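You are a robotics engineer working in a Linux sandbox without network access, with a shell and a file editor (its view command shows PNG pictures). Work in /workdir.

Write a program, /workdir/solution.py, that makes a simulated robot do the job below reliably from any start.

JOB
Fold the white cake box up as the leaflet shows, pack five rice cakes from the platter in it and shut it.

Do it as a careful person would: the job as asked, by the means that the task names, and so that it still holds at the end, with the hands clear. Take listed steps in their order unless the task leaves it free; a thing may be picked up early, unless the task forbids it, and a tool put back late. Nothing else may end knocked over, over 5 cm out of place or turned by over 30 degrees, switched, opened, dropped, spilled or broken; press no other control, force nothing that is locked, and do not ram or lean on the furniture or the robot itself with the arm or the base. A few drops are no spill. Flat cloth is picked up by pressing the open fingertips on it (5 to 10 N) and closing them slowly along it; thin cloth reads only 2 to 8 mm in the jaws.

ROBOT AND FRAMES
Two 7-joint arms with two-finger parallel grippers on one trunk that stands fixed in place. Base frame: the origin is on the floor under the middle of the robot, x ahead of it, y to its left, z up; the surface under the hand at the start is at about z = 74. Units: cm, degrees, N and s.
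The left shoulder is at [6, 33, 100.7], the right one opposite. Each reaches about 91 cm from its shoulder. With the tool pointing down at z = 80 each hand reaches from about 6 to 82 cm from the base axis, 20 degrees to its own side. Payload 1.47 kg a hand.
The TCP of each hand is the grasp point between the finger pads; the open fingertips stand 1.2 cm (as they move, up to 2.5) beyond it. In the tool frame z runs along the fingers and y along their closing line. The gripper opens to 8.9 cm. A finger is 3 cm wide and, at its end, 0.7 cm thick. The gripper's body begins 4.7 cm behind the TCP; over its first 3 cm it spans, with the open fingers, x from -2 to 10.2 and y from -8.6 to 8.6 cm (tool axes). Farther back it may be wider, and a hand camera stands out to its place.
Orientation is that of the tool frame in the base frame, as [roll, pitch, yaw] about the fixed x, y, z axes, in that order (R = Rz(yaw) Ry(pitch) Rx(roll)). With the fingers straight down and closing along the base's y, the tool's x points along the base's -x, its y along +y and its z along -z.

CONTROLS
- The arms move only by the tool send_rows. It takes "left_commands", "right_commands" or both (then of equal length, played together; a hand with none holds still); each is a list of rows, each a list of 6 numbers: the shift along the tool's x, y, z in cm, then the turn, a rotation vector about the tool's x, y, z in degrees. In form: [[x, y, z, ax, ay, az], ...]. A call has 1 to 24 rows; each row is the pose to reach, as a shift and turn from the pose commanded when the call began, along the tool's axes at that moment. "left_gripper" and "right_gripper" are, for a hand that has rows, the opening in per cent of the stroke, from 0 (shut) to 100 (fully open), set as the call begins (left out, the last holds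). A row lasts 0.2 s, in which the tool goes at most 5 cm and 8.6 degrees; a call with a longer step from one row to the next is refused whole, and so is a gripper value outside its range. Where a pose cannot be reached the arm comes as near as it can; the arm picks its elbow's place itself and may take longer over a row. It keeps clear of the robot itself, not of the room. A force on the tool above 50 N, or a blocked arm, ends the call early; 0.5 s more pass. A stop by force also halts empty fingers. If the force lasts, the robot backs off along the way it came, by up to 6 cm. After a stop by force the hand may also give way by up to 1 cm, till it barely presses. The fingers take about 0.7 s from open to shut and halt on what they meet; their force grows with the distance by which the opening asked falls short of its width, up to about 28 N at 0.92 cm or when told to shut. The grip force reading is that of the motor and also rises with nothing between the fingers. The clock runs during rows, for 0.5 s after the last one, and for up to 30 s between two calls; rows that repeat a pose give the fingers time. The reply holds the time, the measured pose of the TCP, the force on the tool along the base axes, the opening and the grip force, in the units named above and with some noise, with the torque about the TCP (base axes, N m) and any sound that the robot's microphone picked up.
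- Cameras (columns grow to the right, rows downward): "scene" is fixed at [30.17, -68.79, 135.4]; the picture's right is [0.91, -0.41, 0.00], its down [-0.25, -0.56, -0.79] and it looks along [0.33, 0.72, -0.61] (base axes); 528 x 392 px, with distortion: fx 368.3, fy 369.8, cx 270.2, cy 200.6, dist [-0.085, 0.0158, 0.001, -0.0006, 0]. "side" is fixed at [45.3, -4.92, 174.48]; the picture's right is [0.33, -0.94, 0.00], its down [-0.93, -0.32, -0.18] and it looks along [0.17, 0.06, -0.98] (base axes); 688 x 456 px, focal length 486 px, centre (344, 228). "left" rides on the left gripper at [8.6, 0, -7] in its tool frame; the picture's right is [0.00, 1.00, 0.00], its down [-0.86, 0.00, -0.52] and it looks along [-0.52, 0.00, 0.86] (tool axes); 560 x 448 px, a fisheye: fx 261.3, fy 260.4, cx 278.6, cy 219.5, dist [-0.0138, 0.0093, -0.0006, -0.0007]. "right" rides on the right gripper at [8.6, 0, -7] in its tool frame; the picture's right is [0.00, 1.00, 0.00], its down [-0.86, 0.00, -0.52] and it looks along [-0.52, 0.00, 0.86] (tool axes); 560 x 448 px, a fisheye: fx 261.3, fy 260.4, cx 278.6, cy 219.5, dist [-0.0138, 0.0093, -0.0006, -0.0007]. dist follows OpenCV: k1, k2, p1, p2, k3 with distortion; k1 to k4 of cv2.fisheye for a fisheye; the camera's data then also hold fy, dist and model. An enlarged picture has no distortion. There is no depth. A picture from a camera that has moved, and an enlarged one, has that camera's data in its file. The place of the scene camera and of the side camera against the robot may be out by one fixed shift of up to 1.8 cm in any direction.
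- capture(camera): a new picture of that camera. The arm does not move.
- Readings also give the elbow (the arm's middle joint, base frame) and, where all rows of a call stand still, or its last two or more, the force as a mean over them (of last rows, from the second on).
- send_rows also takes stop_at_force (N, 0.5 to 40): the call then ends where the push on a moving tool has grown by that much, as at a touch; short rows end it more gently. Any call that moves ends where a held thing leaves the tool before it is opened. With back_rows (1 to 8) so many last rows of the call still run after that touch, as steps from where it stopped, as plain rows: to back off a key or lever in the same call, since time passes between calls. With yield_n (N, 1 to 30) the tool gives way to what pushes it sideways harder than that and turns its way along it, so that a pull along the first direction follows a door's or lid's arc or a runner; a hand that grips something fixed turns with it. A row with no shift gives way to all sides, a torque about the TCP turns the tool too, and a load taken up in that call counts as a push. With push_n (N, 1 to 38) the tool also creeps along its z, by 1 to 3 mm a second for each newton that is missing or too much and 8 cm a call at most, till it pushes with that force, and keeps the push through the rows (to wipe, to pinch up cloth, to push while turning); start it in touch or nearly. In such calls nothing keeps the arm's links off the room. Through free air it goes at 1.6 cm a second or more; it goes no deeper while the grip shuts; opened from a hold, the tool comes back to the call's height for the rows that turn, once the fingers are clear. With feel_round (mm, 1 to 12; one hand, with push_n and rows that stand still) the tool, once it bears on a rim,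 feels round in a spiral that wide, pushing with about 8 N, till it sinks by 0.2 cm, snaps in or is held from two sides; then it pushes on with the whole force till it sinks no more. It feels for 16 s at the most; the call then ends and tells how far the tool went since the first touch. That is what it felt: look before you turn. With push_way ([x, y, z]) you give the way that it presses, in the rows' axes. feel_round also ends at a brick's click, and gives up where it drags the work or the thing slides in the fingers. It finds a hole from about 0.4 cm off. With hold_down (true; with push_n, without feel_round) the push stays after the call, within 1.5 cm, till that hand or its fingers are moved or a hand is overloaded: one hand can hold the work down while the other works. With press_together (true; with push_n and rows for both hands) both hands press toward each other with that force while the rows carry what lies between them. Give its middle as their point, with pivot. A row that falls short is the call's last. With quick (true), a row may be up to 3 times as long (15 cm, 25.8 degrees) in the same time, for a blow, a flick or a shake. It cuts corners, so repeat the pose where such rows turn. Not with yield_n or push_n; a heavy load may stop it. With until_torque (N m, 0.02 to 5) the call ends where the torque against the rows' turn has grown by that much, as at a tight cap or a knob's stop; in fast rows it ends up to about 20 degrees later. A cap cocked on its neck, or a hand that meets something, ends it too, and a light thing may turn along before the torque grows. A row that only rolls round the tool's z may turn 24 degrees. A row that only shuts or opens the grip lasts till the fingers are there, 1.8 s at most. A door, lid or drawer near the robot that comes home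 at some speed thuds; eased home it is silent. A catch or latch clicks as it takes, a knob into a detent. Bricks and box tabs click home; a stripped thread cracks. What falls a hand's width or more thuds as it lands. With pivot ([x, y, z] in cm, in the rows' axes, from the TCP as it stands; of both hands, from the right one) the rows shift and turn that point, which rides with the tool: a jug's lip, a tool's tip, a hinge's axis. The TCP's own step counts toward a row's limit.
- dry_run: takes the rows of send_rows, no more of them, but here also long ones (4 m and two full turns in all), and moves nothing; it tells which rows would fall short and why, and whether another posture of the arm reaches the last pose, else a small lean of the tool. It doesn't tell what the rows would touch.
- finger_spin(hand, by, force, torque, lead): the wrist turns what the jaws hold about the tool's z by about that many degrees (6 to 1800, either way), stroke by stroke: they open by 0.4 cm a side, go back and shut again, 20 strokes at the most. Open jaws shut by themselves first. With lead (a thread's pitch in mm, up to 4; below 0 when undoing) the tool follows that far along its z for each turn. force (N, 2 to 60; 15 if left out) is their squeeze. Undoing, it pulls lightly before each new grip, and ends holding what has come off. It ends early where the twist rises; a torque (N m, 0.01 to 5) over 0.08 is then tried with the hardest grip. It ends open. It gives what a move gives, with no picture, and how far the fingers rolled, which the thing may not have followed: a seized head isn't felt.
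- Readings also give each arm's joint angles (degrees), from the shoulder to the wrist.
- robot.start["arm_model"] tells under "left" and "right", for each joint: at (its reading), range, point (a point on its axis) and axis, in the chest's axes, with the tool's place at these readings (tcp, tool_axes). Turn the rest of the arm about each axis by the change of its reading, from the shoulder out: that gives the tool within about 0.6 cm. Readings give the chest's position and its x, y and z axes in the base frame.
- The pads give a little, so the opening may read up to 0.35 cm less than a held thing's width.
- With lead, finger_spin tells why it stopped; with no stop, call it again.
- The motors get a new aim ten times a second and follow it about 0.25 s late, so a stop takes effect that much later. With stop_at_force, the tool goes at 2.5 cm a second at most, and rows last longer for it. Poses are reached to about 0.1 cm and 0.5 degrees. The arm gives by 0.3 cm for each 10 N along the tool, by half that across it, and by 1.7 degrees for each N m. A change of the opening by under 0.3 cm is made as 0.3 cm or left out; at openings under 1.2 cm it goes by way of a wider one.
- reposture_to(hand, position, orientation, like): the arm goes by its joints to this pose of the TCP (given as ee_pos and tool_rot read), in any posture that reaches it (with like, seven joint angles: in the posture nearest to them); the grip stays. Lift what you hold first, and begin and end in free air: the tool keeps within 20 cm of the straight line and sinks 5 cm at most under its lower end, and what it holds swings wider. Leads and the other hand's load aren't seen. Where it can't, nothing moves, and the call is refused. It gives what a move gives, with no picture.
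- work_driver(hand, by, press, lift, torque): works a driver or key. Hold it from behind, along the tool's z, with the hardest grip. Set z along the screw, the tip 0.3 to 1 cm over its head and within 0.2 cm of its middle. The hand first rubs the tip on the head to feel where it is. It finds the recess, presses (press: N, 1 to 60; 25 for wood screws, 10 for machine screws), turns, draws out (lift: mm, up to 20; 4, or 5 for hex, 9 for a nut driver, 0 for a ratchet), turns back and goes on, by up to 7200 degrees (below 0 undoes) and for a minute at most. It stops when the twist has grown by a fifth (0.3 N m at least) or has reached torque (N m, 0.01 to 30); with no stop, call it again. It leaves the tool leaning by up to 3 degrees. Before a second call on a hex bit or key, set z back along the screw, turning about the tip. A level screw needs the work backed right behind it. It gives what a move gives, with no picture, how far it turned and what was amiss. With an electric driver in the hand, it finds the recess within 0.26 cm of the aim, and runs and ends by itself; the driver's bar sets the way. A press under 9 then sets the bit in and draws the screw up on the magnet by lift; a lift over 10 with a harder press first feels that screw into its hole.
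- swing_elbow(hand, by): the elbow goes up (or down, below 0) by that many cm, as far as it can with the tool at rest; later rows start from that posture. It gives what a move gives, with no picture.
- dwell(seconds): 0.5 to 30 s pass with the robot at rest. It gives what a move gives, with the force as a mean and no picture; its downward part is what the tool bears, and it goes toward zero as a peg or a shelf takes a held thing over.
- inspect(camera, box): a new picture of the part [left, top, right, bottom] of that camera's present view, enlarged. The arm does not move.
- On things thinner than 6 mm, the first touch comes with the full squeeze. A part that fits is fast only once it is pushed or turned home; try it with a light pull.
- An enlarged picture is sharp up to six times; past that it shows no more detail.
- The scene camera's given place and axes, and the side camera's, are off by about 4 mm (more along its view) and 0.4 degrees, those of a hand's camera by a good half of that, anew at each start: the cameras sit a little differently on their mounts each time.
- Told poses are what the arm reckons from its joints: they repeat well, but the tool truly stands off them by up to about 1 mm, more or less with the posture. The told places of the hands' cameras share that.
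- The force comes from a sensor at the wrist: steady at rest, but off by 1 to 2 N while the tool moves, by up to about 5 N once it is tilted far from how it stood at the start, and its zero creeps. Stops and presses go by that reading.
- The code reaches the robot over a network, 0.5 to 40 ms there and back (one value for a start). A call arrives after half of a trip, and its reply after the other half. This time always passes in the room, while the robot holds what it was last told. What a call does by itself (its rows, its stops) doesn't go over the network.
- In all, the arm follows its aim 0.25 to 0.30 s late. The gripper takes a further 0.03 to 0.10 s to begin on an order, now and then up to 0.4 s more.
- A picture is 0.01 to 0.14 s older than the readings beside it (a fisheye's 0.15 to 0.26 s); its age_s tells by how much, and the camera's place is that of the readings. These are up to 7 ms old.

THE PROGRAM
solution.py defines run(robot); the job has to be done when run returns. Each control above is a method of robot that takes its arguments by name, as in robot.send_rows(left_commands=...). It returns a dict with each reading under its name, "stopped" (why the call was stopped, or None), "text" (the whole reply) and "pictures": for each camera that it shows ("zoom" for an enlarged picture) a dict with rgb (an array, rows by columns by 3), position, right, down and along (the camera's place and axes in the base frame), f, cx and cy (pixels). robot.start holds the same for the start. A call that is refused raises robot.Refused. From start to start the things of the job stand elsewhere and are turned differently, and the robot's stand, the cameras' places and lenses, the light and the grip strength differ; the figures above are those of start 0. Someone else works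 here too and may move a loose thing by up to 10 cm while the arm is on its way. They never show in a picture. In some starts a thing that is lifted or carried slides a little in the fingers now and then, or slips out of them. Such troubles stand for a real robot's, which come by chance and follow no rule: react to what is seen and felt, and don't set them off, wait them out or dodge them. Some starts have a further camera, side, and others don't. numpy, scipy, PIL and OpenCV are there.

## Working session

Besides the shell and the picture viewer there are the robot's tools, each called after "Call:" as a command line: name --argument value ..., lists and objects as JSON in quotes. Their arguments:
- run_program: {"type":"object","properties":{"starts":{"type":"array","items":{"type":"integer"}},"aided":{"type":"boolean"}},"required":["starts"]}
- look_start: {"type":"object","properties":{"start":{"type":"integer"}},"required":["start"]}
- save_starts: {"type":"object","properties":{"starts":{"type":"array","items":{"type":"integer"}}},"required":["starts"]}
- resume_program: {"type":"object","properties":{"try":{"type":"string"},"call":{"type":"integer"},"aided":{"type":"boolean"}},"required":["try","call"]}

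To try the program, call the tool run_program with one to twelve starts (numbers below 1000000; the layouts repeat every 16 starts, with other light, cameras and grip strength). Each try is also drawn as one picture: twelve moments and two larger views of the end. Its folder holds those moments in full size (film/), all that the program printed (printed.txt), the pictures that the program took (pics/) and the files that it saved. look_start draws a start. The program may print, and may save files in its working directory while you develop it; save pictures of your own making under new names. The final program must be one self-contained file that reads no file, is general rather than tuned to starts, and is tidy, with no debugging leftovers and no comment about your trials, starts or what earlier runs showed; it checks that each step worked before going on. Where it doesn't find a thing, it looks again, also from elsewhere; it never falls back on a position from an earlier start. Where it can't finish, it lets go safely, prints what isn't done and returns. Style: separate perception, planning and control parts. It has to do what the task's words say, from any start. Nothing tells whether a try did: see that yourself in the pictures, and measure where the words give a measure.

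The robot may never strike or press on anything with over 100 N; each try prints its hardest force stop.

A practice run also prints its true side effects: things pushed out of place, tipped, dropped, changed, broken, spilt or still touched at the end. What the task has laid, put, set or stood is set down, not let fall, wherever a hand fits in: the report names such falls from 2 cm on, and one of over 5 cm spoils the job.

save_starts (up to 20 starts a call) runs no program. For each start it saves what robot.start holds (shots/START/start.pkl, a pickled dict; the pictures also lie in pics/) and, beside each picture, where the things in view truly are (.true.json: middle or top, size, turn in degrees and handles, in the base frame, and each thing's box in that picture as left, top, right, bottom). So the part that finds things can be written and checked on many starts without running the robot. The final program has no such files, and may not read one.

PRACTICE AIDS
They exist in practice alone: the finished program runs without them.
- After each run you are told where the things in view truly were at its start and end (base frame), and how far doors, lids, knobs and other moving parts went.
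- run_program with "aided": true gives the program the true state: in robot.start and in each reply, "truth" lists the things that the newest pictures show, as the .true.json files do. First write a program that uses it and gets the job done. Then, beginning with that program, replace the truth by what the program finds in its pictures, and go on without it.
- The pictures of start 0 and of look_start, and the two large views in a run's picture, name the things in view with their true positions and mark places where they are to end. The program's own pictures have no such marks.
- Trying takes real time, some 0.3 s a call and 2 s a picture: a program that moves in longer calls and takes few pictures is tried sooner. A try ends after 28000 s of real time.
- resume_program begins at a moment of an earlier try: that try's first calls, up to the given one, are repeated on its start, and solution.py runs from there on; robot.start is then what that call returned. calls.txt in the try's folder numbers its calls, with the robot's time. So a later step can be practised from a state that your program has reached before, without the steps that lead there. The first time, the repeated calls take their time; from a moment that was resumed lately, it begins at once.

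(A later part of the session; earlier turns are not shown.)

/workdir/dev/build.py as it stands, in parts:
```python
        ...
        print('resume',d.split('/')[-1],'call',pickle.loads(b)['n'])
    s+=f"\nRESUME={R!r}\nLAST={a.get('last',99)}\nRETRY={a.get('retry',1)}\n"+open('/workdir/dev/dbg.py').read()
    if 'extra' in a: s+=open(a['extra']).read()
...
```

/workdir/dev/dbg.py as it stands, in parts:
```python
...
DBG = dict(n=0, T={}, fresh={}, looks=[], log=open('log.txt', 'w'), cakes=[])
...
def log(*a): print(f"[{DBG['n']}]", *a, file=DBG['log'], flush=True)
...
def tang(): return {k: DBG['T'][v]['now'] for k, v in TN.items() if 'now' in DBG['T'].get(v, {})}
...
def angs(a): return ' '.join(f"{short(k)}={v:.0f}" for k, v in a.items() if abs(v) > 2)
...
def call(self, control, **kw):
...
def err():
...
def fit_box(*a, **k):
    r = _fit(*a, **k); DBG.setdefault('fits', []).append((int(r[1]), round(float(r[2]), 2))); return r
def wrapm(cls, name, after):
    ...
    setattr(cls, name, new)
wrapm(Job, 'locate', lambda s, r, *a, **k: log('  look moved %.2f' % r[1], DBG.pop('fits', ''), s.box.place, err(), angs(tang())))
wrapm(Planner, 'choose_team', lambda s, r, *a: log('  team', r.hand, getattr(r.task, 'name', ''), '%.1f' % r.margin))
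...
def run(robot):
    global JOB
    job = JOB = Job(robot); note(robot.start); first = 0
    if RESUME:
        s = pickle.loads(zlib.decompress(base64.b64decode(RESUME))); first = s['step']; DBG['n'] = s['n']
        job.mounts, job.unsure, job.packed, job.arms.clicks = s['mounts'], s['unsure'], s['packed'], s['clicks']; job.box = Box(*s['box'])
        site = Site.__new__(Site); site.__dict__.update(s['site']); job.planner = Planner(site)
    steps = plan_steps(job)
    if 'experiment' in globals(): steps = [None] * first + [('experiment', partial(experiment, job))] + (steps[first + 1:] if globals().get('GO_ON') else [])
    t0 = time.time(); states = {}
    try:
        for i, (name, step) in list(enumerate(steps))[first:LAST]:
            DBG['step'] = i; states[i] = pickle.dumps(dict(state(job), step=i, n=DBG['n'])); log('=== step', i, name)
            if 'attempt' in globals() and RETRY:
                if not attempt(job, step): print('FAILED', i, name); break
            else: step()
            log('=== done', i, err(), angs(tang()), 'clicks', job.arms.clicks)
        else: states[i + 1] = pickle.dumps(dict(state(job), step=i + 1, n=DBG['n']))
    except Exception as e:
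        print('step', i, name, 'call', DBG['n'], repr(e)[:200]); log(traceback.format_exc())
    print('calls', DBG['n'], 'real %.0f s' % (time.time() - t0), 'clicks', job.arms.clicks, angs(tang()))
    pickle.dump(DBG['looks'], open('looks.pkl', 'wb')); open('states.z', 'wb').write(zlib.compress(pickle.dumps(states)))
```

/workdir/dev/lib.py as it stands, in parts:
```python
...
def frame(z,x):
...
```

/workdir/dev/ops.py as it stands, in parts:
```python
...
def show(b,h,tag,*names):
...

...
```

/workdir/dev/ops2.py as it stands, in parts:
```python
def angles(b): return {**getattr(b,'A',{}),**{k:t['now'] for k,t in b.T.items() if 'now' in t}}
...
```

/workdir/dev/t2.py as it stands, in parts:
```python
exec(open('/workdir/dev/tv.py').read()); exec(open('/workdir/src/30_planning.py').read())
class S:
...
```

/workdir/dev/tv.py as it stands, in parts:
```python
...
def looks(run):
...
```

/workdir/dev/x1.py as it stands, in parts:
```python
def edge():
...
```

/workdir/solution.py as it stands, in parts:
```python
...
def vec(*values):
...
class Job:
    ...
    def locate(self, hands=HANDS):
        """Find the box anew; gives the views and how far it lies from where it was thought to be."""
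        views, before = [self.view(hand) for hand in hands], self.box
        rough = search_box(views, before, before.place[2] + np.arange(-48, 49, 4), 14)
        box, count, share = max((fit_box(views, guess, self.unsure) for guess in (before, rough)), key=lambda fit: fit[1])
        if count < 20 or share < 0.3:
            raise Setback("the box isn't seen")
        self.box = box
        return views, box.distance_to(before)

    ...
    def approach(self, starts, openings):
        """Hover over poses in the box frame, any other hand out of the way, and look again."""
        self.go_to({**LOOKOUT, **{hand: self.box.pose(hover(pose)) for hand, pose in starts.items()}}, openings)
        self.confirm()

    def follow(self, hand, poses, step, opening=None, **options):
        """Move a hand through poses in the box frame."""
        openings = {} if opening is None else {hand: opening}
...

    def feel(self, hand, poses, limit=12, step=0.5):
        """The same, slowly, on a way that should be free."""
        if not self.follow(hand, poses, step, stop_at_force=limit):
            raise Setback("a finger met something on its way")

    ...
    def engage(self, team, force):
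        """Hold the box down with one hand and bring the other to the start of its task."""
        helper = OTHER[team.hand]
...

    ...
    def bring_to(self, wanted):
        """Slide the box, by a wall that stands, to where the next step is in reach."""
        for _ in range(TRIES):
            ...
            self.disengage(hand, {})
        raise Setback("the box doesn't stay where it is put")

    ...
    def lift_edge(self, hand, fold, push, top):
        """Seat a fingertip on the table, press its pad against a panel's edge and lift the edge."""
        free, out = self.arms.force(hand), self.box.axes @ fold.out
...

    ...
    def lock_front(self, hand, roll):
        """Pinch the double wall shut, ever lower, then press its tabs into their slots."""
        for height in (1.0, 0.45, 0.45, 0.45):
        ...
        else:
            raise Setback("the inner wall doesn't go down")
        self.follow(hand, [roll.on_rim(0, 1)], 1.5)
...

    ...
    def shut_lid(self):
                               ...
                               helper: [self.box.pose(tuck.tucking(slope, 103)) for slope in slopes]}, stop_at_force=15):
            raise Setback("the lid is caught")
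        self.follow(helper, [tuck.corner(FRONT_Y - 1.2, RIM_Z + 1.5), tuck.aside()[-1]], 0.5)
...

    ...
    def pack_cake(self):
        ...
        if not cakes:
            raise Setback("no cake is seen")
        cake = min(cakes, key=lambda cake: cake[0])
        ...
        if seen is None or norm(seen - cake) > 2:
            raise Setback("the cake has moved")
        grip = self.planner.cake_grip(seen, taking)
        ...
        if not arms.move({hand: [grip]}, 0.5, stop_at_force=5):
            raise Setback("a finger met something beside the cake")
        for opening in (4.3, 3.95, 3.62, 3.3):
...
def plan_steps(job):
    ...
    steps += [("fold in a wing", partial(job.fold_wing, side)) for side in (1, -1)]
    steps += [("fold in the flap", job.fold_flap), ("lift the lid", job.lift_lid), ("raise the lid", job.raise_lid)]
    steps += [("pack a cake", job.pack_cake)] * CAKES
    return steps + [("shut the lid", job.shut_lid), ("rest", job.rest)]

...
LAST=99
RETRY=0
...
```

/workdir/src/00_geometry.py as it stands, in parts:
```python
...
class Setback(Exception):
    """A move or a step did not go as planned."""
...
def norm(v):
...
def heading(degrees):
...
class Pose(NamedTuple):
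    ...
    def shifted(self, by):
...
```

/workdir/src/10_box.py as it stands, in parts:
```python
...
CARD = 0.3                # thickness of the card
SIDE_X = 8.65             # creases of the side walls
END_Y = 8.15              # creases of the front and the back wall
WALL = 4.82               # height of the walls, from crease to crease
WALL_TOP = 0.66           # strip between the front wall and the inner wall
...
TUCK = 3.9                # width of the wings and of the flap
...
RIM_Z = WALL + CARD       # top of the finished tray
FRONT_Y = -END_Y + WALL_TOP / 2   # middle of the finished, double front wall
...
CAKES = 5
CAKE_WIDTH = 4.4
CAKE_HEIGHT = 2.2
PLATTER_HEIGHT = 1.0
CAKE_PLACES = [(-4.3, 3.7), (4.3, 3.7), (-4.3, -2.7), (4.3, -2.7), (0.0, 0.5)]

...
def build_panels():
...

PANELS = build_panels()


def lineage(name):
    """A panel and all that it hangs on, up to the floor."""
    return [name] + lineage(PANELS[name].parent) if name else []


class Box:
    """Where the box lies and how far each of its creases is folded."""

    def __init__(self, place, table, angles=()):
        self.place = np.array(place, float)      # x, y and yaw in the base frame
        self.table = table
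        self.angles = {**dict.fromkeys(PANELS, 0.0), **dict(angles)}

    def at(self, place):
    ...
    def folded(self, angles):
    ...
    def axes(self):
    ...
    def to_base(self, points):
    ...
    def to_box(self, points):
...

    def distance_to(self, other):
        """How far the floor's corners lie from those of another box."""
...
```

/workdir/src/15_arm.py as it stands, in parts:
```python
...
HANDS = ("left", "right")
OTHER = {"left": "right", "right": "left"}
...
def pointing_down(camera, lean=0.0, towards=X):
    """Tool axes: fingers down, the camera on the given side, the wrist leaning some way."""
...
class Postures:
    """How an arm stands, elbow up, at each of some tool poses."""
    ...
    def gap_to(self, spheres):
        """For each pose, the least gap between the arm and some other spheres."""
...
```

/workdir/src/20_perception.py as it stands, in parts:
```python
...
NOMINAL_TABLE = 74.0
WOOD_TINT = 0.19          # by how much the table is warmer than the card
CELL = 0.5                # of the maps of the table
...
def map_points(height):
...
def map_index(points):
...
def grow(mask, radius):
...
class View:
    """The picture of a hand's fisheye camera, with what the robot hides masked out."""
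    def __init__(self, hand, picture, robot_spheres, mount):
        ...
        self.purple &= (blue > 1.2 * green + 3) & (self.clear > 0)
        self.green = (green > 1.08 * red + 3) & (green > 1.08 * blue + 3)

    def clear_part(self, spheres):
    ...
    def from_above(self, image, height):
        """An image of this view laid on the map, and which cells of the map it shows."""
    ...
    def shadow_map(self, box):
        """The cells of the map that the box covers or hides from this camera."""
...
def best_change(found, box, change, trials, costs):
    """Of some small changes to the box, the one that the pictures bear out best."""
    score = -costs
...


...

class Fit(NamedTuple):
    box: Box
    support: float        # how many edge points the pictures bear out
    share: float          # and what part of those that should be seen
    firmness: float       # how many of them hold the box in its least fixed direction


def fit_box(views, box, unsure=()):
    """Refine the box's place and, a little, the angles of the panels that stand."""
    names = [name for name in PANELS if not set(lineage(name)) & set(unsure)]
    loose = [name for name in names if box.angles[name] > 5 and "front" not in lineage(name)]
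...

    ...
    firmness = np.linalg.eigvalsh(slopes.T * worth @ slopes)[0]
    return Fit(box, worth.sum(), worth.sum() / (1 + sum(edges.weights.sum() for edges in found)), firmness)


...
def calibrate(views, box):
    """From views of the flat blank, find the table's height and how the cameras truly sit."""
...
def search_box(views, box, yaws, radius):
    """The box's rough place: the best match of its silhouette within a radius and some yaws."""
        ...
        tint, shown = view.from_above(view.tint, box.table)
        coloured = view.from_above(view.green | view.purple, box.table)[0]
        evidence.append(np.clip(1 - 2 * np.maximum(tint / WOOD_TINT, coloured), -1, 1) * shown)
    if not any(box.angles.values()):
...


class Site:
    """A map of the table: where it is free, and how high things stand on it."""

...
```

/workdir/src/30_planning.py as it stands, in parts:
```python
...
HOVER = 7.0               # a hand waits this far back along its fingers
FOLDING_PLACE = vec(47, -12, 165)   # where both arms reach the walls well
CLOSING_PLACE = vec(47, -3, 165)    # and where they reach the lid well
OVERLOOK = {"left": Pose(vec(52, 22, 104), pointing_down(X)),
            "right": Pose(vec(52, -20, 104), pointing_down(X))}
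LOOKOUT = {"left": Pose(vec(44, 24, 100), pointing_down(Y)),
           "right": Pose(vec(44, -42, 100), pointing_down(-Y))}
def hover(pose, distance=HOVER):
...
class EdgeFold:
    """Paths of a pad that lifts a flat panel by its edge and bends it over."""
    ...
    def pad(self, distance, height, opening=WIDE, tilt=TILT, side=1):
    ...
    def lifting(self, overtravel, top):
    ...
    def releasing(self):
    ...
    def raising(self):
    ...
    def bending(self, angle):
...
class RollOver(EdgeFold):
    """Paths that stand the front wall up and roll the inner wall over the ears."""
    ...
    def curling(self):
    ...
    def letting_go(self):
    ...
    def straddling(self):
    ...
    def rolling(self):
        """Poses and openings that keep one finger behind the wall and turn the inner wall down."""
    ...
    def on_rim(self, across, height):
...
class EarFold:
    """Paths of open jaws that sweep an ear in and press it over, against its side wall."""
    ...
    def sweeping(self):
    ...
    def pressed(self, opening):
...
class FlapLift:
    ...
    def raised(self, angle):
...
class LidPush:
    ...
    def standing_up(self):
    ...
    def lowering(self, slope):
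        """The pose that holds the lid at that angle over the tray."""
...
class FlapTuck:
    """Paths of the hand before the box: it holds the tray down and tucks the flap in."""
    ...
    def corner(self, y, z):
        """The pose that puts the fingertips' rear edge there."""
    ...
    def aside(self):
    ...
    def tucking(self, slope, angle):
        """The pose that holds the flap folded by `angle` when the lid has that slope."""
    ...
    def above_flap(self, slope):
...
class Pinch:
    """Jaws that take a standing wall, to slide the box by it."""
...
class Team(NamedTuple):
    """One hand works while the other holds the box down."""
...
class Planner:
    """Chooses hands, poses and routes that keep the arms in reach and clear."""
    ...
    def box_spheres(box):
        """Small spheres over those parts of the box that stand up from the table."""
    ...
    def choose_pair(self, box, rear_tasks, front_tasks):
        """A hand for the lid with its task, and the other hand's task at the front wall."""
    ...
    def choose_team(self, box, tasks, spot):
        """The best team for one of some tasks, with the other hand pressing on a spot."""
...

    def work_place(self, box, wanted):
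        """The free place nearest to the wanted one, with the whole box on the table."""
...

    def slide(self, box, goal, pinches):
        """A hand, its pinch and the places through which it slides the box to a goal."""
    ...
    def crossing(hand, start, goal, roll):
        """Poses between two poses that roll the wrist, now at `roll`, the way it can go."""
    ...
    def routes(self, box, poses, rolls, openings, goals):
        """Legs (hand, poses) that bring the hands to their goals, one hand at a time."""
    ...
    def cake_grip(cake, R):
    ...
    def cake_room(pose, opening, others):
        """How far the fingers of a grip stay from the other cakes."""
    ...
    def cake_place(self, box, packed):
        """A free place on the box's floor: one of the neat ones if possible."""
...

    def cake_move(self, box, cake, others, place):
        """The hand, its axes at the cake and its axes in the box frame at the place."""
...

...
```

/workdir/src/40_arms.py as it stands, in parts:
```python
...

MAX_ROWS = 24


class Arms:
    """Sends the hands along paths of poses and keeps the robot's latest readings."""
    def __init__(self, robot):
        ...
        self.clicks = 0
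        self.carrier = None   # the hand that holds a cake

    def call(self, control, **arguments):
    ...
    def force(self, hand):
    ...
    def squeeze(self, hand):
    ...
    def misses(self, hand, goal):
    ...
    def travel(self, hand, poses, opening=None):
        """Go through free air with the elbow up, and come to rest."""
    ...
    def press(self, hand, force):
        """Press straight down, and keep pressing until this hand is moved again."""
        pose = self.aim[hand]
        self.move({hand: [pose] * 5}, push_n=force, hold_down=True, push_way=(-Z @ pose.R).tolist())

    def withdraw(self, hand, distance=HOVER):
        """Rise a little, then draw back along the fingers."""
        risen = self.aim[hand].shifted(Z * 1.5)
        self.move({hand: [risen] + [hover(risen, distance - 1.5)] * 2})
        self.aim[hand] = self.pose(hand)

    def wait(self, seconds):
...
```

```bash
cd /workdir; python3 - <<'E'
s=open('src/10_box.py').read()
s=s.replace('''PLATTER_HEIGHT = 1.0
''','''PLATTER_RADIUS = 11.5
PLATTER_HEIGHT = 1.0
''')
s=s.replace('''PANELS = build_panels()
''','''PANELS = build_panels()
LOCKED_FRONT = {"front": 89.5, "top": 82, "inner": 98}
SHUT_LID = {"back": 89, "lid": 91}


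def fold_states(crease):
    """The states in which a crease, with those that bend along with it, may be found."""
    if crease == "front":
        curled = [{"front": a, "top": 1.5 * a, "inner": 3} for a in range(0, 50, 3)]
        return curled + [{"front": a, "top": a + 6, "inner": 35} for a in range(30, 76, 3)] + [LOCKED_FRONT]
    if crease == "back":
        return [{"back": a, "lid": 0} for a in range(0, 92, 2)]
    if crease == "lid":
        return [{"back": a, "lid": b} for a in range(89, 40, -6) for b in range(91, 0, -6)]
    return [{crease: a} for a in range(0, 115, 3)]
''')
s=s.replace('''    def distance_to(self, other):''','''    def holds(self, point, clearance=0.0):
        """Whether a point lies over the floor, that far from the walls."""
        x, y, _ = self.to_box(point)
        return abs(x) < SIDE_X - clearance and -END_Y + clearance + WALL_TOP < y < END_Y

    def distance_to(self, other):''')
open('src/10_box.py','w').write(s)

s=open('src/20_perception.py').read()
s=s.replace('''        self.green = (green > 1.08 * red + 3) & (green > 1.08 * blue + 3)
''','''        self.leaf = self.purple | ((green > 1.08 * red + 2) & (green > 1.08 * blue + 2))   # with its cakes
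        self.black = self.rgb.max(-1) < 28
''')
s=s.replace('''        coloured = view.from_above(view.green | view.purple, box.table)[0]
''','''        coloured = view.from_above(view.leaf | view.black, box.table)[0]
''')
s=s.replace('''    firmness: float       # how many of them hold the box in its least fixed direction
''','''    firmness: float       # how many of them hold the box in its least fixed direction

    @property
    def good(self):
        return self.share > 0.52 and self.firmness > 6
''')
s=s.replace('''class Fit(NamedTuple):
    box: Box
    support: float        # how many edge points the pictures bear out
    share: float          # and what part of those that should be seen
''','''class Fit(NamedTuple):
    box: Box
    share: float          # of the expected edge points that the pictures bear out
''')
s=s.replace("return Fit(box, worth.sum(), worth.sum() /","return Fit(box, worth.sum() /")
old=s[s.index("class Site:"):]
new='''def settle_box(views, box, unsure):
    """Fit the box again and again, until it stays where it is."""
    for _ in range(3):
        fit = fit_box(views, box, unsure)
        if fit.box.distance_to(box) < 0.7:
            break
        box = box.at(fit.box.place)
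    return fit


def track_box(views, box, unsure=()):
    """Look for the box where it was, then near there, then everywhere."""
    fits = [settle_box(views, box, unsure)]
    for turn, radius in ((48, 14), (180, 50)):
        if fits[-1].good and fits[-1].share > 0.6:
            break
        fits.append(settle_box(views, search_box(views, box, box.place[2] + np.arange(-turn, turn, 4), radius), unsure))
    return max(fits, key=lambda fit: (fit.good, fit.share))


def disc(radius, size):
    offsets = CELL * np.arange(-int(size / CELL), int(size / CELL) + 1)
    return np.clip((radius - np.hypot(*np.meshgrid(offsets, offsets))) / CELL + 0.5, 0, 1)


def platter_match(views, box):
    """For each cell of the map, how well the platter's leaf fits there."""
    evidence = 0
    for view in views:
        leaf, shown = view.from_above(view.leaf, box.table + PLATTER_HEIGHT)
        evidence = evidence + (2 * leaf - 1) * (shown & ~grow(view.shadow_map(box), 2))
    size = PLATTER_RADIUS + 1
    return signal.fftconvolve(np.clip(evidence, -1, 1), 2 * disc(PLATTER_RADIUS - 1, size) - disc(size, size), "same")


class Site:
    """A map of the table: where it is free, and how high things stand on it."""

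    def __init__(self, views, box):
        self.table = box.table
        match = platter_match(views, box)
        if match.max() < 300:
            raise Setback("the platter isn't seen")
        self.platter = map_points(box.table).reshape(-1, 3)[np.argmax(match)]
        wood = self.under_platter()
        for view in views:
            tint, shown = view.from_above(view.tint, box.table)
            wood = wood | (shown & (tint > 0.55 * WOOD_TINT)) | view.shadow_map(box)
        labels = ndimage.label(ndimage.binary_opening(wood, iterations=2))[0]
        wood = ndimage.binary_fill_holes(labels == 1 + np.argmax(np.bincount(labels.ravel())[1:]))
        before_table = ~np.maximum.accumulate(wood, 0) & wood.any(0)
        self.blocked = ~(ndimage.binary_closing(wood, iterations=3) | grow(before_table, 2))
        self.support = CELL * ndimage.distance_transform_edt(~before_table)
        self.draw()

    def under_platter(self):
        return norm(map_points(self.table) - self.platter) < PLATTER_RADIUS

    def draw(self):
        distance, platter = ndimage.distance_transform_edt, self.under_platter()
        self.height = np.where(platter, PLATTER_HEIGHT + CAKE_HEIGHT, np.minimum(1.5 * CELL * distance(self.blocked), 35))
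        self.room = CELL * (distance(~(self.blocked | platter)) - distance(self.blocked | platter))

    def track_platter(self, views, box):
        """Follow the platter if the views show it elsewhere; gives how far it has moved."""
        match, points = platter_match(views, box), map_points(self.table)
        match[norm(points - self.platter) > 15] = -np.inf
        if match.max() < 150 or match.max() < self.read(np.maximum(match, -1e4), self.platter[None])[0] + 100:
            return 0.0
        before, self.platter = self.platter, points.reshape(-1, 3)[np.argmax(match)]
        self.draw()
        return norm(self.platter - before)

    @staticmethod
    def read(layer, points):
        return ndimage.map_coordinates(layer, np.moveaxis(map_index(points), -1, 0), order=1, mode="nearest")

    def headroom(self, postures, ignored=0.0):
        """For each pose, how far the arm stays above the things taller than `ignored`."""
        spheres = postures.spheres
        height = self.read(self.height, spheres)
        height[height < ignored + 0.05] = 0
        gaps = spheres[..., 2] - spheres[..., 3] - self.table - height
        return np.where((height > 0) | (spheres[..., 3] > 1), gaps, np.inf).min(1)


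def find_cakes(view, box, site):
    """The cakes in a view, each as the middle of its underside."""
    middle = 0.55 * CAKE_HEIGHT
    level = box.table + PLATTER_HEIGHT + middle
    purple = ndimage.binary_fill_holes(ndimage.binary_closing(view.purple, iterations=2))
    share, shown = view.from_above(purple, level)
    template, points, cakes = disc(CAKE_WIDTH / 2, CAKE_WIDTH), map_points(level), []
    cover = signal.fftconvolve(share * shown, template / template.sum(), "same")
    while cover.max() > 0.45:
        point = points.reshape(-1, 3)[np.argmax(cover)]
        for _ in range(3):
            near = norm(points - point) < CAKE_WIDTH / 2 + 0.5
            point = np.average(points[near], 0, share[near] + 1e-6)
        cover[norm(points - points.reshape(-1, 3)[np.argmax(cover)]) < 0.8 * CAKE_WIDTH] = 0
        on_platter = norm((point - site.platter)[:2]) < PLATTER_RADIUS
        base = box.table + (PLATTER_HEIGHT if on_platter else CARD if box.holds(point) else 0)
        ray = point - view.centre
        cake = view.centre + ray * (base + middle - view.centre[2]) / ray[2] - Z * middle
        if on_platter or (site.read(site.room, cake[None])[0] > -3 and site.read(site.support, cake[None])[0] > 0):
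            cakes.append(cake)
    return cakes
'''
s=s.replace(old,new)
open('src/20_perception.py','w').write(s)

s=open('src/30_planning.py').read()
s=s.replace('''    def work_place(self, box, wanted):''','''    def viewpoint(self, box, point, hands=HANDS):
        """A hand, and the pose from which its camera looks down on a point."""
        poses = [Pose(point + Z * 21 - heading(a) * 3, pointing_down(heading(a), lean, -heading(a)))
                 for lean in (0, 15, -15) for a in range(0, 360, 15)]
        upright = np.array([-pose.R[2, 2] for pose in poses])
        scores = {}
        for hand in hands:
            postures = Postures(hand, poses, 6.5)
            margin = np.minimum(self.margin(postures), postures.gap_to(self.box_spheres(box)))
            scores[hand] = np.minimum(margin, 4) + 30 * upright - 0.003 * abs(postures.roll) - 0.02 * postures.stretch
        hand = max(scores, key=lambda hand: scores[hand].max())
        return hand, poses[np.argmax(scores[hand])]

    def work_place(self, box, wanted):''')
old=s[s.index("    def cake_move(self"):]
new='''    def cake_stances(self, box, hand, cake, others, headings):
        """Grips of a hand on a cake, each with its margin and its wrist's roll."""
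        stances = list(itertools.product((0, 15, -15, 30, -30), headings))
        poses = [self.cake_grip(cake, pointing_down(heading(a), lean, heading(a))) for lean, a in stances]
        down, up = (Postures(hand, [hover(pose, back) for pose in poses], 6.5) for back in (0, HOVER))
        room = [3 * self.cake_room(pose, 6.5, others) + 2 for pose in poses]
        clear = 2 * np.minimum(self.site.headroom(down, PLATTER_HEIGHT + CAKE_HEIGHT), down.gap_to(self.box_spheres(box)))
        margins = np.minimum(np.min([down.ease, up.ease, room, clear + 1], 0), 3)
        return poses, margins - 0.05 * abs(np.array(stances)[:, 0]), down.roll

    def choose_grip(self, box, cake, others):
        """The hand and the grip with which a cake is best taken."""
        best = None
        for hand in HANDS:
            poses, margins, rolls = self.cake_stances(box, hand, cake, others, range(0, 360, 15))
            scores = margins - 0.004 * abs(rolls) + 0.2 * (hand == "left")
            if not best or scores.max() > best[0]:
                best = scores.max(), hand, poses[np.argmax(scores)]
        return best[1:]

    def choose_release(self, box, hand, place, roll):
        """The hand's pose, in the box frame, that sets a cake down at a place."""
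        flat = box.at([0, 0, 0]).pose
        point = box.to_base(vec(*place, CARD))
        poses, margins, rolls = self.cake_stances(box, hand, point, [], box.place[2] + vec(0, 180))
        best = poses[np.argmax(margins - 0.004 * abs(rolls - roll))]
        return Pose(box.to_box(best.p), box.axes.T @ best.R)

    def carrying(self, hand, box, start, goal, roll):
        """Poses that carry a cake to above its place, as low as the way allows."""
        def at_height(pose, height):
            return pose.shifted(Z * (goal.p[2] - CARD + height - pose.p[2]))

        poses = []
        for pose in [start, *self.crossing(hand, start, goal, roll)]:
            near = np.all(abs(box.to_box(pose.p)[:2]) < vec(SIDE_X, END_Y) + 9)
            poses.append(at_height(pose, 1.1 + (RIM_Z if near else PLATTER_HEIGHT + CAKE_HEIGHT)))
        return poses
'''.replace("        flat = box.at([0, 0, 0]).pose\n","")
s=s.replace(old,new)
open('src/30_planning.py','w').write(s)

s=open('src/40_arms.py').read()
s=s.replace('''MAX_ROWS = 24
''','''MAX_ROWS = 24
LEAST_SQUEEZE = 0.8       # grip force that shows a cake between the fingers
''')
s=s.replace('''        self.carrier = None   # the hand that holds a cake
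''','''        self.holder = None    # the hand that holds the box down
        self.carrier = None   # the hand that holds a cake
''')
s=s.replace('''        pose = self.aim[hand]
        self.move({hand: [pose] * 5}, push_n=force, hold_down=True, push_way=(-Z @ pose.R).tolist())
''','''        pose, free, self.holder = self.aim[hand], self.force(hand), hand
        for _ in range(2):
            self.move({hand: [self.aim[hand]] * 5}, push_n=force, hold_down=True, push_way=(-Z @ pose.R).tolist())
            if pose.p[2] - self.pose(hand).p[2] > 1.6:
                break
            if (self.force(hand) - free)[2] > 0.6 * force:
                return
        raise Setback("the holding finger finds nothing to press on")
''')
s=s.replace('''        risen = self.aim[hand].shifted(Z * 1.5)
''','''        risen = self.aim[hand].shifted(Z * 1.5)
        self.holder = None if hand == self.holder else self.holder
''')
open('src/40_arms.py','w').write(s)
E
cat > src/50_job.py <<'E'
# ======================================================================================
# Control of the job
# ======================================================================================

CREASE_TIME = 9           # seconds for which a crease is held bent, so that it sets
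CAKE_SQUEEZE = 2.8        # enough to carry a cake, and far from denting it
WALL_CLEARANCE = 3.1      # a packed cake's middle keeps this far from where wings and flap go in
TRIES = 6


class Bench:
    """What is known of the box and the table, and the looks and moves that all steps share."""

    def __init__(self, robot):
        self.arms = Arms(robot)
        self.mounts = dict.fromkeys(HANDS, np.zeros(6))
        self.box = self.planner = None
        self.views = []       # the latest ones
        self.unsure = set()   # creases that were worked on and aren't measured yet

    # ---- looking

    def view(self, hand):
        picture = self.arms.call("capture", camera=hand)["pictures"][hand]
        return View(hand, picture, self.arms.spheres(), self.mounts[hand])

    def survey(self):
        """Find the flat blank and the platter, and calibrate the cameras on the blank."""
        views = []
        for poses in (OVERLOOK, LOOKOUT):
            for hand in reversed(HANDS):
                self.arms.travel(hand, Planner.crossing(hand, self.arms.aim[hand], poses[hand], self.arms.roll(hand)))
            views += [self.view(hand) for hand in HANDS]
        rough = search_box(views, Box((50, -10, 0), NOMINAL_TABLE), range(0, 360, 3), 50)
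        box, mounts = calibrate(views, settle_box(views, rough, ()).box)
        if not fit_box(views, box).good:
            raise Setback("the blank isn't seen alike from all sides")
        self.planner = Planner(Site(views, box))
        self.box, self.mounts = box, mounts

    def locate(self):
        """Find the box and the platter anew; gives how far they have moved."""
        self.views = [self.view(hand) for hand in HANDS]
        fit = track_box(self.views, self.box, self.unsure)
        if not fit.good:
            raise Setback("the box isn't seen")
        moved, self.box = fit.box.distance_to(self.box), fit.box
        return max(moved, self.planner.site.track_platter(self.views, self.box) / 2)

    def confirm(self):
        if self.locate() > 1.5:
            raise Setback("something has moved")

    def look_at(self, point, hands=HANDS):
        hand, pose = self.planner.viewpoint(self.box, point, hands)
        self.go_to({hand: pose, OTHER[hand]: LOOKOUT[OTHER[hand]]})
        return hand

    def inspect(self):
        """Locate the box and measure the creases that were worked on, from elsewhere if need be."""
        for move in (lambda: None, partial(self.go_to, OVERLOOK), lambda: self.look_at(self.box.origin)):
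            move()
            try:
                self.locate()
            except Setback:
                continue
            for crease in list(self.unsure):
                state, clearness = likeliest_fold(self.views, self.box, fold_states(crease))
                if clearness > 8:
                    self.box = self.box.folded(state)
                    self.unsure.remove(crease)
            if not self.unsure:
                return
        raise Setback("the state of the box isn't seen")

    # ---- moving

    def go_to(self, goals, openings=None):
        """Bring hands through free air to poses in the base frame; one that carries a cake stays."""
        arms, openings = self.arms, openings or {}
        widths = {hand: max(arms.opening(hand), openings.get(hand, 0)) for hand in HANDS}
        goals = {hand: goal for hand, goal in goals.items()
                 if hand != arms.carrier and (hand in openings or arms.misses(hand, goal))}
        if goals:
            gap, legs = self.planner.routes(self.box, arms.aim, {hand: arms.roll(hand) for hand in HANDS}, widths, goals)
            for hand, poses in legs:
                arms.travel(hand, poses, openings.get(hand))

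    def approach(self, starts, openings):
        """Hover over poses in the box frame, any other hand out of the way, and look again."""
        self.go_to({**LOOKOUT, **{hand: self.box.pose(hover(pose)) for hand, pose in starts.items()}}, openings)
        self.confirm()

    def follow(self, hand, poses, step, opening=None, **options):
        """Move a hand through poses in the box frame."""
        openings = {} if opening is None else {hand: opening}
        return self.arms.move({hand: [self.box.pose(pose) for pose in poses]}, step, openings=openings, **options)

    def feel(self, hand, poses, limit=12, step=0.5):
        """The same, slowly, on a way that should be free."""
        if not self.follow(hand, poses, step, stop_at_force=limit):
            raise Setback("a finger met something on its way")

    def descend(self, hand, pose):
        self.follow(hand, [hover(pose)], 3)
        self.feel(hand, [pose])

    def engage(self, team, force):
        """Hold the box down with one hand and bring the other to the start of its task."""
        helper = OTHER[team.hand]
        self.approach({team.hand: team.task.start, helper: team.hold}, {team.hand: team.task.opening, helper: 0})
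        self.descend(helper, team.hold)
        self.arms.press(helper, force)
        self.confirm()
        self.descend(team.hand, team.task.start)

    def expect(self, crease, angles):
        """Note that a crease is being worked on, and how it should come to stand."""
        self.unsure.add(crease)
        self.box = self.box.folded(angles)

    def disengage(self, hand):
        """Take the working hand away, then the one that holds the box, and see what came of it."""
        self.arms.withdraw(hand)
        if self.arms.holder:
            self.arms.withdraw(self.arms.holder)
        self.inspect()

    def release(self):
        """Let go of the box wherever the hands are, and draw them back from it."""
        arms = self.arms
        for hand in sorted(HANDS, key=lambda hand: hand == arms.holder):
            if hand != arms.carrier:
                if hand != arms.holder and arms.opening(hand) < 3:
                    arms.grip(hand, 3)
                if arms.pose(hand).p[2] < self.box.table + 10 or hand == arms.holder:
                    arms.withdraw(hand, 8)

    def bring_to(self, wanted):
        """Slide the box, by a wall that stands, to where the next step is in reach."""
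        for _ in range(TRIES):
            goal = self.planner.work_place(self.box, wanted)
            if self.box.distance_to(self.box.at(goal)) < 3.5:
                return
            walls = [name for name in (("side", 1), ("side", -1), "front") if self.box.angles[name] > 70]
            pinches = [Pinch(name, flip) for name in walls for flip in (1, -1)]
            hand, pinch, places = self.planner.slide(self.box, goal, pinches)
            self.approach({hand: pinch.start}, {hand: pinch.opening})
            self.descend(hand, pinch.start)
            self.follow(hand, [pinch.grip] * 3, 1, opening=0)
            if self.arms.opening(hand) < CARD / 2:
                raise Setback("the wall isn't between the fingers")
            self.arms.move({hand: [self.box.at(place).pose(pinch.grip) for place in places]}, 1.5, 4)
            self.box = self.box.at(places[-1])
            self.arms.grip(hand, pinch.opening)
            self.disengage(hand)
        raise Setback("the box doesn't stay where it is put")


class Job(Bench):
    """The steps of the job.  Each goes on from the state that the box is found in."""

    def __init__(self, robot):
        super().__init__(robot)
        self.packed = []      # the cakes that were last seen to lie well in the box, in its frame

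    def stands(self, crease, least):
        return crease not in self.unsure and self.box.angles[crease] >= least

    # ---- folding

    def lift_edge(self, hand, fold, push, top):
        """Seat a fingertip on the table, press its pad against a panel's edge and lift the edge."""
        free, out = self.arms.force(hand), self.box.axes @ fold.out
        for height in np.arange(-0.1, -0.65, -0.1):
            self.follow(hand, [fold.pad(fold.width + 0.7, height)], 0.3)
            if (self.arms.force(hand) - free)[2] > 2:
                break
        overtravel, lack = 1.2, 0
        for _ in range(3):
            overtravel += min(0.8, lack / 10)
            self.follow(hand, [fold.pad(fold.width - overtravel, height)], 0.4)
            lack = push - (self.arms.force(hand) - free) @ out
            if lack < 2:
                break
        give = (self.arms.pose(hand).p - self.arms.aim[hand].p) @ out + (self.arms.opening(hand) - fold.WIDE) / 2
        self.follow(hand, fold.lifting(overtravel, top), 0.45)
        if (self.arms.force(hand) - free) @ out < 1.5:
            raise Setback("the edge slipped off the finger")
        if lack < push / 2:
            self.box = self.box.at(self.box.place + 0.75 * (give - overtravel) * out)

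    def fold_by_edge(self, team, peak, rest):
        hand, fold = team.hand, team.task
        flat = self.box.angles[fold.name] < 14
        self.engage(team, 30)
        self.unsure.add(fold.name)
        if flat:
            self.lift_edge(hand, fold, 15, 44)
            self.follow(hand, fold.releasing(), 0.8)
        self.follow(hand, fold.raising(), 0.45)
        self.expect(fold.name, {fold.name: rest})
        self.follow(hand, [fold.bending(angle) for angle in np.linspace(80, peak, 10)], 0.5, fold.NARROW)
        self.arms.wait(CREASE_TIME)
        self.follow(hand, [fold.bending(angle) for angle in np.linspace(peak, rest - 20, 6)], 1)
        self.disengage(hand)

    def edge_team(self, name, width, spot):
        return self.planner.choose_team(self.box, [EdgeFold(name, width, flip) for flip in (1, -1)], spot)

    def sides_up(self):
        return [side for side in (1, -1) if self.stands(("side", side), 76)]

    def fold_side(self):
        if self.sides_up():
            self.bring_to(FOLDING_PLACE)
        teams = [self.edge_team(("side", side), WALL, (-5 * side, 0)) for side in (1, -1) if side not in self.sides_up()]
        self.fold_by_edge(max(teams, key=lambda team: team.margin), 152, 84)

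    def fold_ear(self, side, end):
        self.bring_to(FOLDING_PLACE)
        team = self.planner.choose_team(self.box, [EarFold(side, end, flip) for flip in (1, -1)], (0, -5.5 * end))
        hand, fold, name = team.hand, team.task, ("ear", side, end)
        self.engage(team, 20)
        self.expect(name, {name: 87})
        self.follow(hand, fold.sweeping(), 0.9)
        self.follow(hand, [fold.pressed(fold.pressing)] * 2, 0.9, fold.pressing)
        self.arms.wait(CREASE_TIME)
        self.disengage(hand)

    def roll_front(self):
        self.bring_to(FOLDING_PLACE)
        team = self.planner.choose_team(self.box, [RollOver(flip) for flip in (1, -1)], (0, 5.5))
        hand, roll = team.hand, team.task
        self.engage(team, 30)
        self.unsure.add("front")
        if self.box.angles["front"] < 14:
            self.lift_edge(hand, roll, 11, 7)
            self.follow(hand, [roll.pad(roll.width + 0.8, 1.3), roll.start], 0.6)
            self.lift_edge(hand, roll, 11, 24)
            self.follow(hand, roll.curling(), 0.6)
            self.arms.wait(6)
            self.follow(hand, roll.letting_go(), 1.2)
        self.follow(hand, roll.straddling()[:1], 2, roll.STRADDLE)
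        self.follow(hand, roll.straddling(), 0.7)
        for pose, opening in roll.rolling():
            self.follow(hand, [pose], 0.4, opening, turn=3)
        self.lock_front(hand, roll)
        self.disengage(hand)

    def lock_front(self, hand, roll):
        """Pinch the double wall shut, ever lower, then press its tabs into their slots."""
        for height in (1.0, 0.45, 0.45, 0.45):
            self.follow(hand, [roll.pinch(height, 3)] * 2, 0.4, 3)
            self.follow(hand, [roll.pinch(height, 1)] * 4, 0.5, 0)
            width = self.arms.opening(hand)
            self.arms.grip(hand, 3)
            if abs(width - WALL_TOP - CARD) < 0.25:
                break
        else:
            raise Setback("the inner wall doesn't go down")
        self.expect("front", {**LOCKED_FRONT, ("side", 1): 89, ("side", -1): 89})
        self.follow(hand, [roll.on_rim(0, 1)], 1.5)
        for across in (0, 4.7, -4.7):
            self.follow(hand, [roll.on_rim(across, 1)] * 3, 1.5, 0)
            self.follow(hand, [roll.on_rim(across, -0.25)] * 2 + [roll.on_rim(across, 1)], 0.4)
            if self.arms.clicks >= 2:
                break

    def fold_wing(self, side):
        self.bring_to(CLOSING_PLACE)
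        self.fold_by_edge(self.edge_team(("wing", side), TUCK, (-4.5 * side, 22)), 165, 93)

    def fold_flap(self):
        self.bring_to(CLOSING_PLACE)
        self.fold_by_edge(self.edge_team("flap", TUCK, (0, 16.5)), 116, 64)

    def lid_team(self, task):
        self.bring_to(CLOSING_PLACE)
        hand, rear, front = self.planner.choose_pair(self.box, [task(1), task(-1)], [FlapTuck(1), FlapTuck(-1)])
        self.engage(Team(hand, rear, front.start, 0), 15)
        return hand, rear, front

    def lift_lid(self):
        hand, lift, _ = self.lid_team(FlapLift)
        self.follow(hand, [lift.raised(0)] * 3, 0.5, 0)
        self.expect("back", {"back": 16})
        self.follow(hand, [lift.raised(angle) for angle in range(5, 56, 5)], 1.2)
        self.arms.wait(6)
        self.follow(hand, [lift.raised(angle) for angle in range(50, 29, -5)], 1.2)
        self.arms.grip(hand, 3)
        self.disengage(hand)

    def raise_lid(self):
        hand, push, _ = self.lid_team(LidPush)
        self.expect("back", {"back": 44})
        self.follow(hand, push.standing_up(), 1.5)
        self.arms.wait(CREASE_TIME)
        self.follow(hand, push.standing_up()[:1:-1], 1.5)
        self.disengage(hand)

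    def shut_lid(self):
        hand, push, tuck = self.lid_team(LidPush)
        helper = OTHER[hand]
        self.unsure.update(("back", "lid"))
        self.follow(hand, push.standing_up(), 1.5)
        self.follow(hand, [push.lowering(slope) for slope in (92, 80, 70, 60, 45)], 1, push.FORK)
        self.follow(helper, tuck.aside(), 2)
        self.arms.aim[helper], self.arms.holder = self.arms.pose(helper), None
        self.follow(hand, [push.lowering(slope) for slope in (40, 35, 30, 25, 22)], 0.5)
        self.follow(helper, tuck.above_flap(22), 2)
        self.follow(helper, [tuck.tucking(22, angle) for angle in (30, 55, 70, 85, 103)], 0.5)
        slopes = (20, 18, 16, 14, 12.5)
        if not self.arms.move({hand: [self.box.pose(push.lowering(slope)) for slope in slopes],
                               helper: [self.box.pose(tuck.tucking(slope, 103)) for slope in slopes]}, stop_at_force=15):
            raise Setback("the lid is caught")
        self.follow(helper, [tuck.corner(FRONT_Y - 1.2, RIM_Z + 1.5), tuck.aside()[-1]], 0.5)
        self.feel(hand, [push.lowering(slope) for slope in (9, 6, 3, 0, -2)], 20, 0.4)
        self.box = self.box.folded({**SHUT_LID, "flap": 90, ("wing", 1): 90, ("wing", -1): 90})
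        self.unsure.discard("back")
        self.arms.wait(CREASE_TIME)
        self.arms.withdraw(helper)
        self.disengage(hand)

    def is_shut(self):
        return self.stands("back", 82) and self.stands("lid", 84)

    # ---- packing

    def cakes_in(self, views):
        """All cakes that some views show."""
        cakes = []
        for view in views:
            cakes += [cake for cake in find_cakes(view, self.box, self.planner.site)
                      if all(norm(cake - other) > 0.7 * CAKE_WIDTH for other in cakes)]
        return cakes

    def count_packed(self):
        self.look_at(self.box.origin, ["left"])
        self.inspect()
        cakes = self.cakes_in(self.views[:1])
        self.packed = [self.box.to_box(cake) for cake in cakes if self.box.holds(cake, WALL_CLEARANCE)]

    def find_loose_cake(self):
        """A cake that isn't packed, on the platter or wherever it has got to, and the cakes round it."""
        site = self.planner.site
        for look in (lambda: [self.look_at(site.platter)], lambda: self.go_to(OVERLOOK) or HANDS,
                     lambda: [self.look_at(self.box.origin)], lambda: self.go_to(LOOKOUT) or HANDS):
            views = [self.view(hand) for hand in look()]
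            site.track_platter(views, self.box)
            cakes = self.cakes_in(views)
            loose = [cake for cake in cakes if not self.box.holds(cake, WALL_CLEARANCE)]
            if loose:
                cake = min(loose, key=lambda cake: cake[0])
                return cake, [other for other in cakes if other is not cake]
        raise Setback("no cake is seen")

    def take_cake(self):
        arms = self.arms
        cake, others = self.find_loose_cake()
        hand, grip = self.planner.choose_grip(self.box, cake, others)
        self.go_to({hand: hover(grip), OTHER[hand]: LOOKOUT[OTHER[hand]]}, {hand: 6.5})
        seen = min(self.cakes_in([self.view(hand)]), key=lambda seen: norm(seen - cake), default=None)
        if seen is None or norm(seen - cake) > 2:
            raise Setback("the cake has moved")
        grip = grip.shifted(seen - cake)
        arms.move({hand: [hover(grip)]})
        if not arms.move({hand: [grip]}, 0.5, stop_at_force=4):
            raise Setback("a finger met something beside the cake")
        for opening in (4.3, 3.95, 3.62, 3.3):
            arms.grip(hand, opening)
            if opening < 3.7 and arms.squeeze(hand) > CAKE_SQUEEZE:
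                break
        if arms.squeeze(hand) < LEAST_SQUEEZE:
            raise Setback("the cake isn't between the fingers")
        arms.carrier = hand

    def set_down(self, pose):
        """Lower the carried cake to a pose in the base frame, or until it stands, and let go."""
        arms, hand = self.arms, self.arms.carrier
        arms.move({hand: [pose.shifted(-0.1 * Z)]}, 0.4, stop_at_force=3)
        if arms.pose(hand).p[2] > pose.p[2] + 1.2:
            raise Setback("the cake met something on its way down")
        arms.carrier = None
        arms.grip(hand, 5.2)
        arms.withdraw(hand, 9)

    def pack_cake(self):
        arms = self.arms
        if not arms.carrier:
            self.take_cake()
        hand = arms.carrier
        place = self.planner.cake_place(self.box, [self.box.to_base(cake) for cake in self.packed])
        goal = self.planner.choose_release(self.box, hand, place, arms.roll(hand))
        way = self.planner.carrying(hand, self.box, arms.aim[hand], self.box.pose(goal), arms.roll(hand))
        arms.move({hand: way[:1]}, 1)
        arms.move({hand: way + way[-1:]}, 2.5)
        self.confirm()
        self.set_down(self.box.pose(goal))
        self.count_packed()

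    # ---- after a setback, and at the end

    def recover(self):
        arms = self.arms
        if arms.carrier and arms.squeeze(arms.carrier) < LEAST_SQUEEZE:
            arms.carrier = None
        if self.box:
            self.release()
            self.inspect()
            if self.stands("back", 25) and not self.is_shut() and not arms.carrier:
                self.count_packed()

    def stand_clear(self):
        """Put down what is held and take both hands away."""
        arms = self.arms
        if arms.carrier:
            pose = arms.aim[arms.carrier]
            arms.move({arms.carrier: [pose.shifted(Z * (self.box.table + 3 - pose.p[2]))]}, 0.4, stop_at_force=3)
            self.set_down(arms.aim[arms.carrier])
        if self.box:
            self.release()
            self.go_to(OVERLOOK)


class Step(NamedTuple):
    name: str
    action: object
    done: object


def plan_steps(job):
    def fold(name, action, crease, least):
        return Step(name, action, partial(job.stands, crease, least))

    sides, ends = {1: "right", -1: "left"}, {-1: "front", 1: "back"}
    steps = [Step("find the blank and the platter", job.survey, lambda: job.box is not None)]
    steps += [Step(f"fold up side wall {n}", job.fold_side, lambda n=n: len(job.sides_up()) >= n) for n in (1, 2)]
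    steps += [fold(f"fold in the {sides[s]} {ends[end]} ear", partial(job.fold_ear, s, end), ("ear", s, end), 75)
              for end in ends for s in sides]
    steps += [fold("roll the front wall over its ears", job.roll_front, "inner", 90)._replace(
        done=lambda: job.stands("front", 85))]
    steps += [fold(f"fold in the {sides[s]} wing", partial(job.fold_wing, s), ("wing", s), 86) for s in sides]
    steps += [fold("fold in the flap", job.fold_flap, "flap", 50), fold("lift the lid", job.lift_lid, "back", 9),
              fold("raise the lid", job.raise_lid, "back", 30)]
    steps += [Step(f"pack cake {n}", job.pack_cake, lambda n=n: len(job.packed) >= n) for n in range(1, CAKES + 1)]
    return steps + [Step("shut the lid", job.shut_lid, job.is_shut)]


def attempt(job, step):
    """Try a step until it is seen to be done."""
    troubled = False
    for _ in range(TRIES):
        try:
            if troubled:
                job.recover()
            troubled = False
            if not step.done():
                step.action()
            if step.done():
                return True
        except Setback as setback:
            print(f"{step.name}: {setback}")
            troubled = True
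    return False


def run(robot):
    job = Job(robot)
    left = list(itertools.dropwhile(partial(attempt, job), plan_steps(job)))
    attempt(job, Step("take the hands away", job.stand_clear, lambda: False)._replace(done=iter((False, True) * TRIES).__next__))
    print("Not done: " + "; ".join(step.name for step in left) if left else "The box is folded, packed and shut.")
E
python3 - <<'E'
s=open('/workdir/src/50_job.py').read()
s=s.replace('''    steps += [fold("roll the front wall over its ears", job.roll_front, "inner", 90)._replace(
        done=lambda: job.stands("front", 85))]''','''    steps += [fold("roll the front wall over its ears", job.roll_front, "front", 85)]''')
s=s.replace('''    attempt(job, Step("take the hands away", job.stand_clear, lambda: False)._replace(done=iter((False, True) * TRIES).__next__))
''','''    attempt(job, Step("take the hands away", job.stand_clear, job.hands_clear))
''')
s=s.replace('''            self.go_to(OVERLOOK)


class Step''','''            self.go_to(OVERLOOK)

    def hands_clear(self):
        return all(self.arms.pose(hand).p[2] > OVERLOOK[hand].p[2] - 5 for hand in HANDS)


class Step''')
open('/workdir/src/50_job.py','w').write(s)
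s=open('/workdir/dev/dbg.py').read()
s=s.replace("DBG.setdefault('fits', []).append((int(r[1]), round(float(r[2]), 2)))","DBG.setdefault('fits', []).append('%.2f/%.0f' % r[1:])")
s=s.replace("wrapm(Job, 'locate', lambda s, r, *a, **k: log('  look moved %.2f' % r[1], DBG.pop('fits', ''), s.box.place, err(), angs(tang())))",
'''wrapm(Job, 'locate', lambda s, r, *a, **k: log('  look moved %.2f' % r, *DBG.pop('fits', ''), s.box.place, err()))
_lf = likeliest_fold
def likeliest_fold(*a):
    r = _lf(*a); log('  fold', angs(r[0]), 'clear %.0f' % r[1], 'true', angs({k: v for k, v in tang().items() if k in r[0]})); return r
_fc = find_cakes
def find_cakes(v, *a):
    r = _fc(v, *a); log('  cakes', v.hand, *[c[:2].round(1) for c in r], 'err', *['%.1f' % min([norm(c[:2] - t[:2]) for t in DBG['cakes']] + [99]) for c in r]); return r
_si = Setback.__init__
def si(self, *a):
    _si(self, *a); log('SETBACK', *a, DBG.pop('fits', ''))
Setback.__init__ = si''')
s=s.replace("('experiment', partial(experiment, job))","Step('experiment', partial(experiment, job), None)")
s=s.replace("for i, (name, step) in list(enumerate(steps))[first:LAST]:","for i, step in list(enumerate(steps))[first:LAST]:\n            name = step.name")
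s=s.replace("if 'attempt' in globals() and RETRY:","if RETRY and step.done:")
s=s.replace("            else: step()\n","            else: step.action()\n")
s=s.replace("log('=== done', i, err(), angs(tang()), 'clicks', job.arms.clicks)","log('=== done', i, err(), 'belief', angs(job.box.angles), 'true', angs(tang()), 'clicks', job.arms.clicks)")
s=s.replace("step=i + 1, n=DBG['n']))\n","step=i + 1, n=DBG['n']))\n        if LAST > 90: attempt(job, Step('away', job.stand_clear, job.hands_clear))\n")
open('/workdir/dev/dbg.py','w').write(s)
E
cd /workdir; python3 dev/build.py; cat > /tmp/a.py <<'E'
exec(open('/workdir/dev/tv.py').read())
for r in ('051','045'):
    L=looks(r)[2:6]; V=[view(l,np.zeros(6)) for l in L]; t=time.time()
    rough=search_box(V,Box((50,-10,0),74),range(0,360,3),50); f=settle_box(V,rough,()); b,m=calibrate(V,f.box)
    print(rough.place,f.box.place,f[1:],b.place,b.table,m,fit_box(V,b)[1:],L[-1]['tbox']['centre'],L[-1]['tbox']['yaw'],time.time()-t)
    s=Site(V,b); print(s.platter,L[-1]['platter']['centre'],platter_match(V,b).max(),[np.array(find_cakes(v,b,s)) for v in V[:1]],L[-1]['cakes'])
E
python3 /tmp/a.py
```

```text
[ 65. -12. 126.] [ 65.11 -12.06 125.76] (np.float64(0.8232672277864579), np.float64(247.6151054112078)) [ 65.04 -12.03 125.86] 74.01528780461234 {'left': array([ 0.  ,  0.13, -0.07, -0.1 ,  0.04, -0.18]), 'right': array([ 0.13, -0.03,  0.18, -0.13, -0.1 , -0.12])} (np.float64(0.9057410414846103), np.float64(258.10197680202947)) [65.1, -12.0, 74.1] 126.0 1.8683905601501465
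[66.   21.5  74.02] [66.2, 21.4, 74.5] 1532.400153418141 [array([[62.47, 15.54, 75.02],
       [59.5 , 23.16, 75.02],
       [65.77, 28.3 , 75.02],
       [69.86, 15.99, 75.02]])] [[62.5, 15.6, 76.1], [70.6, 16.1, 76.1], [59.5, 23.1, 76.1], [72.6, 24.0, 76.1], [65.8, 28.3, 76.1]]
[ 49.   4. 168.] [ 48.94   2.32 167.47] (np.float64(0.07823751650154656), np.float64(4.583867998596562)) [ 49.68   1.99 166.69] 73.92700723723493 {'left': array([-0.01, -0.02, -0.01, -0.  ,  0.02, -0.01]), 'right': array([ 0.01,  0.1 , -0.12, -0.27, -1.84, -0.1 ])} (np.float64(0.1257849347557225), np.float64(8.452884476968407)) [47.5, -12.2, 78.6] 164.0 2.1607789993286133Traceback (most recent call last):
  File "/tmp/a.py", line 6, in <module>
    s=Site(V,b); print(s.platter,L[-1]['platter']['centre'],platter_match(V,b).max(),[np.array(find_cakes(v,b,s)) for v in V[:1]],L[-1]['cakes'])
  File "<string>", line 374, in __init__
Setback: the platter isn't seen
```

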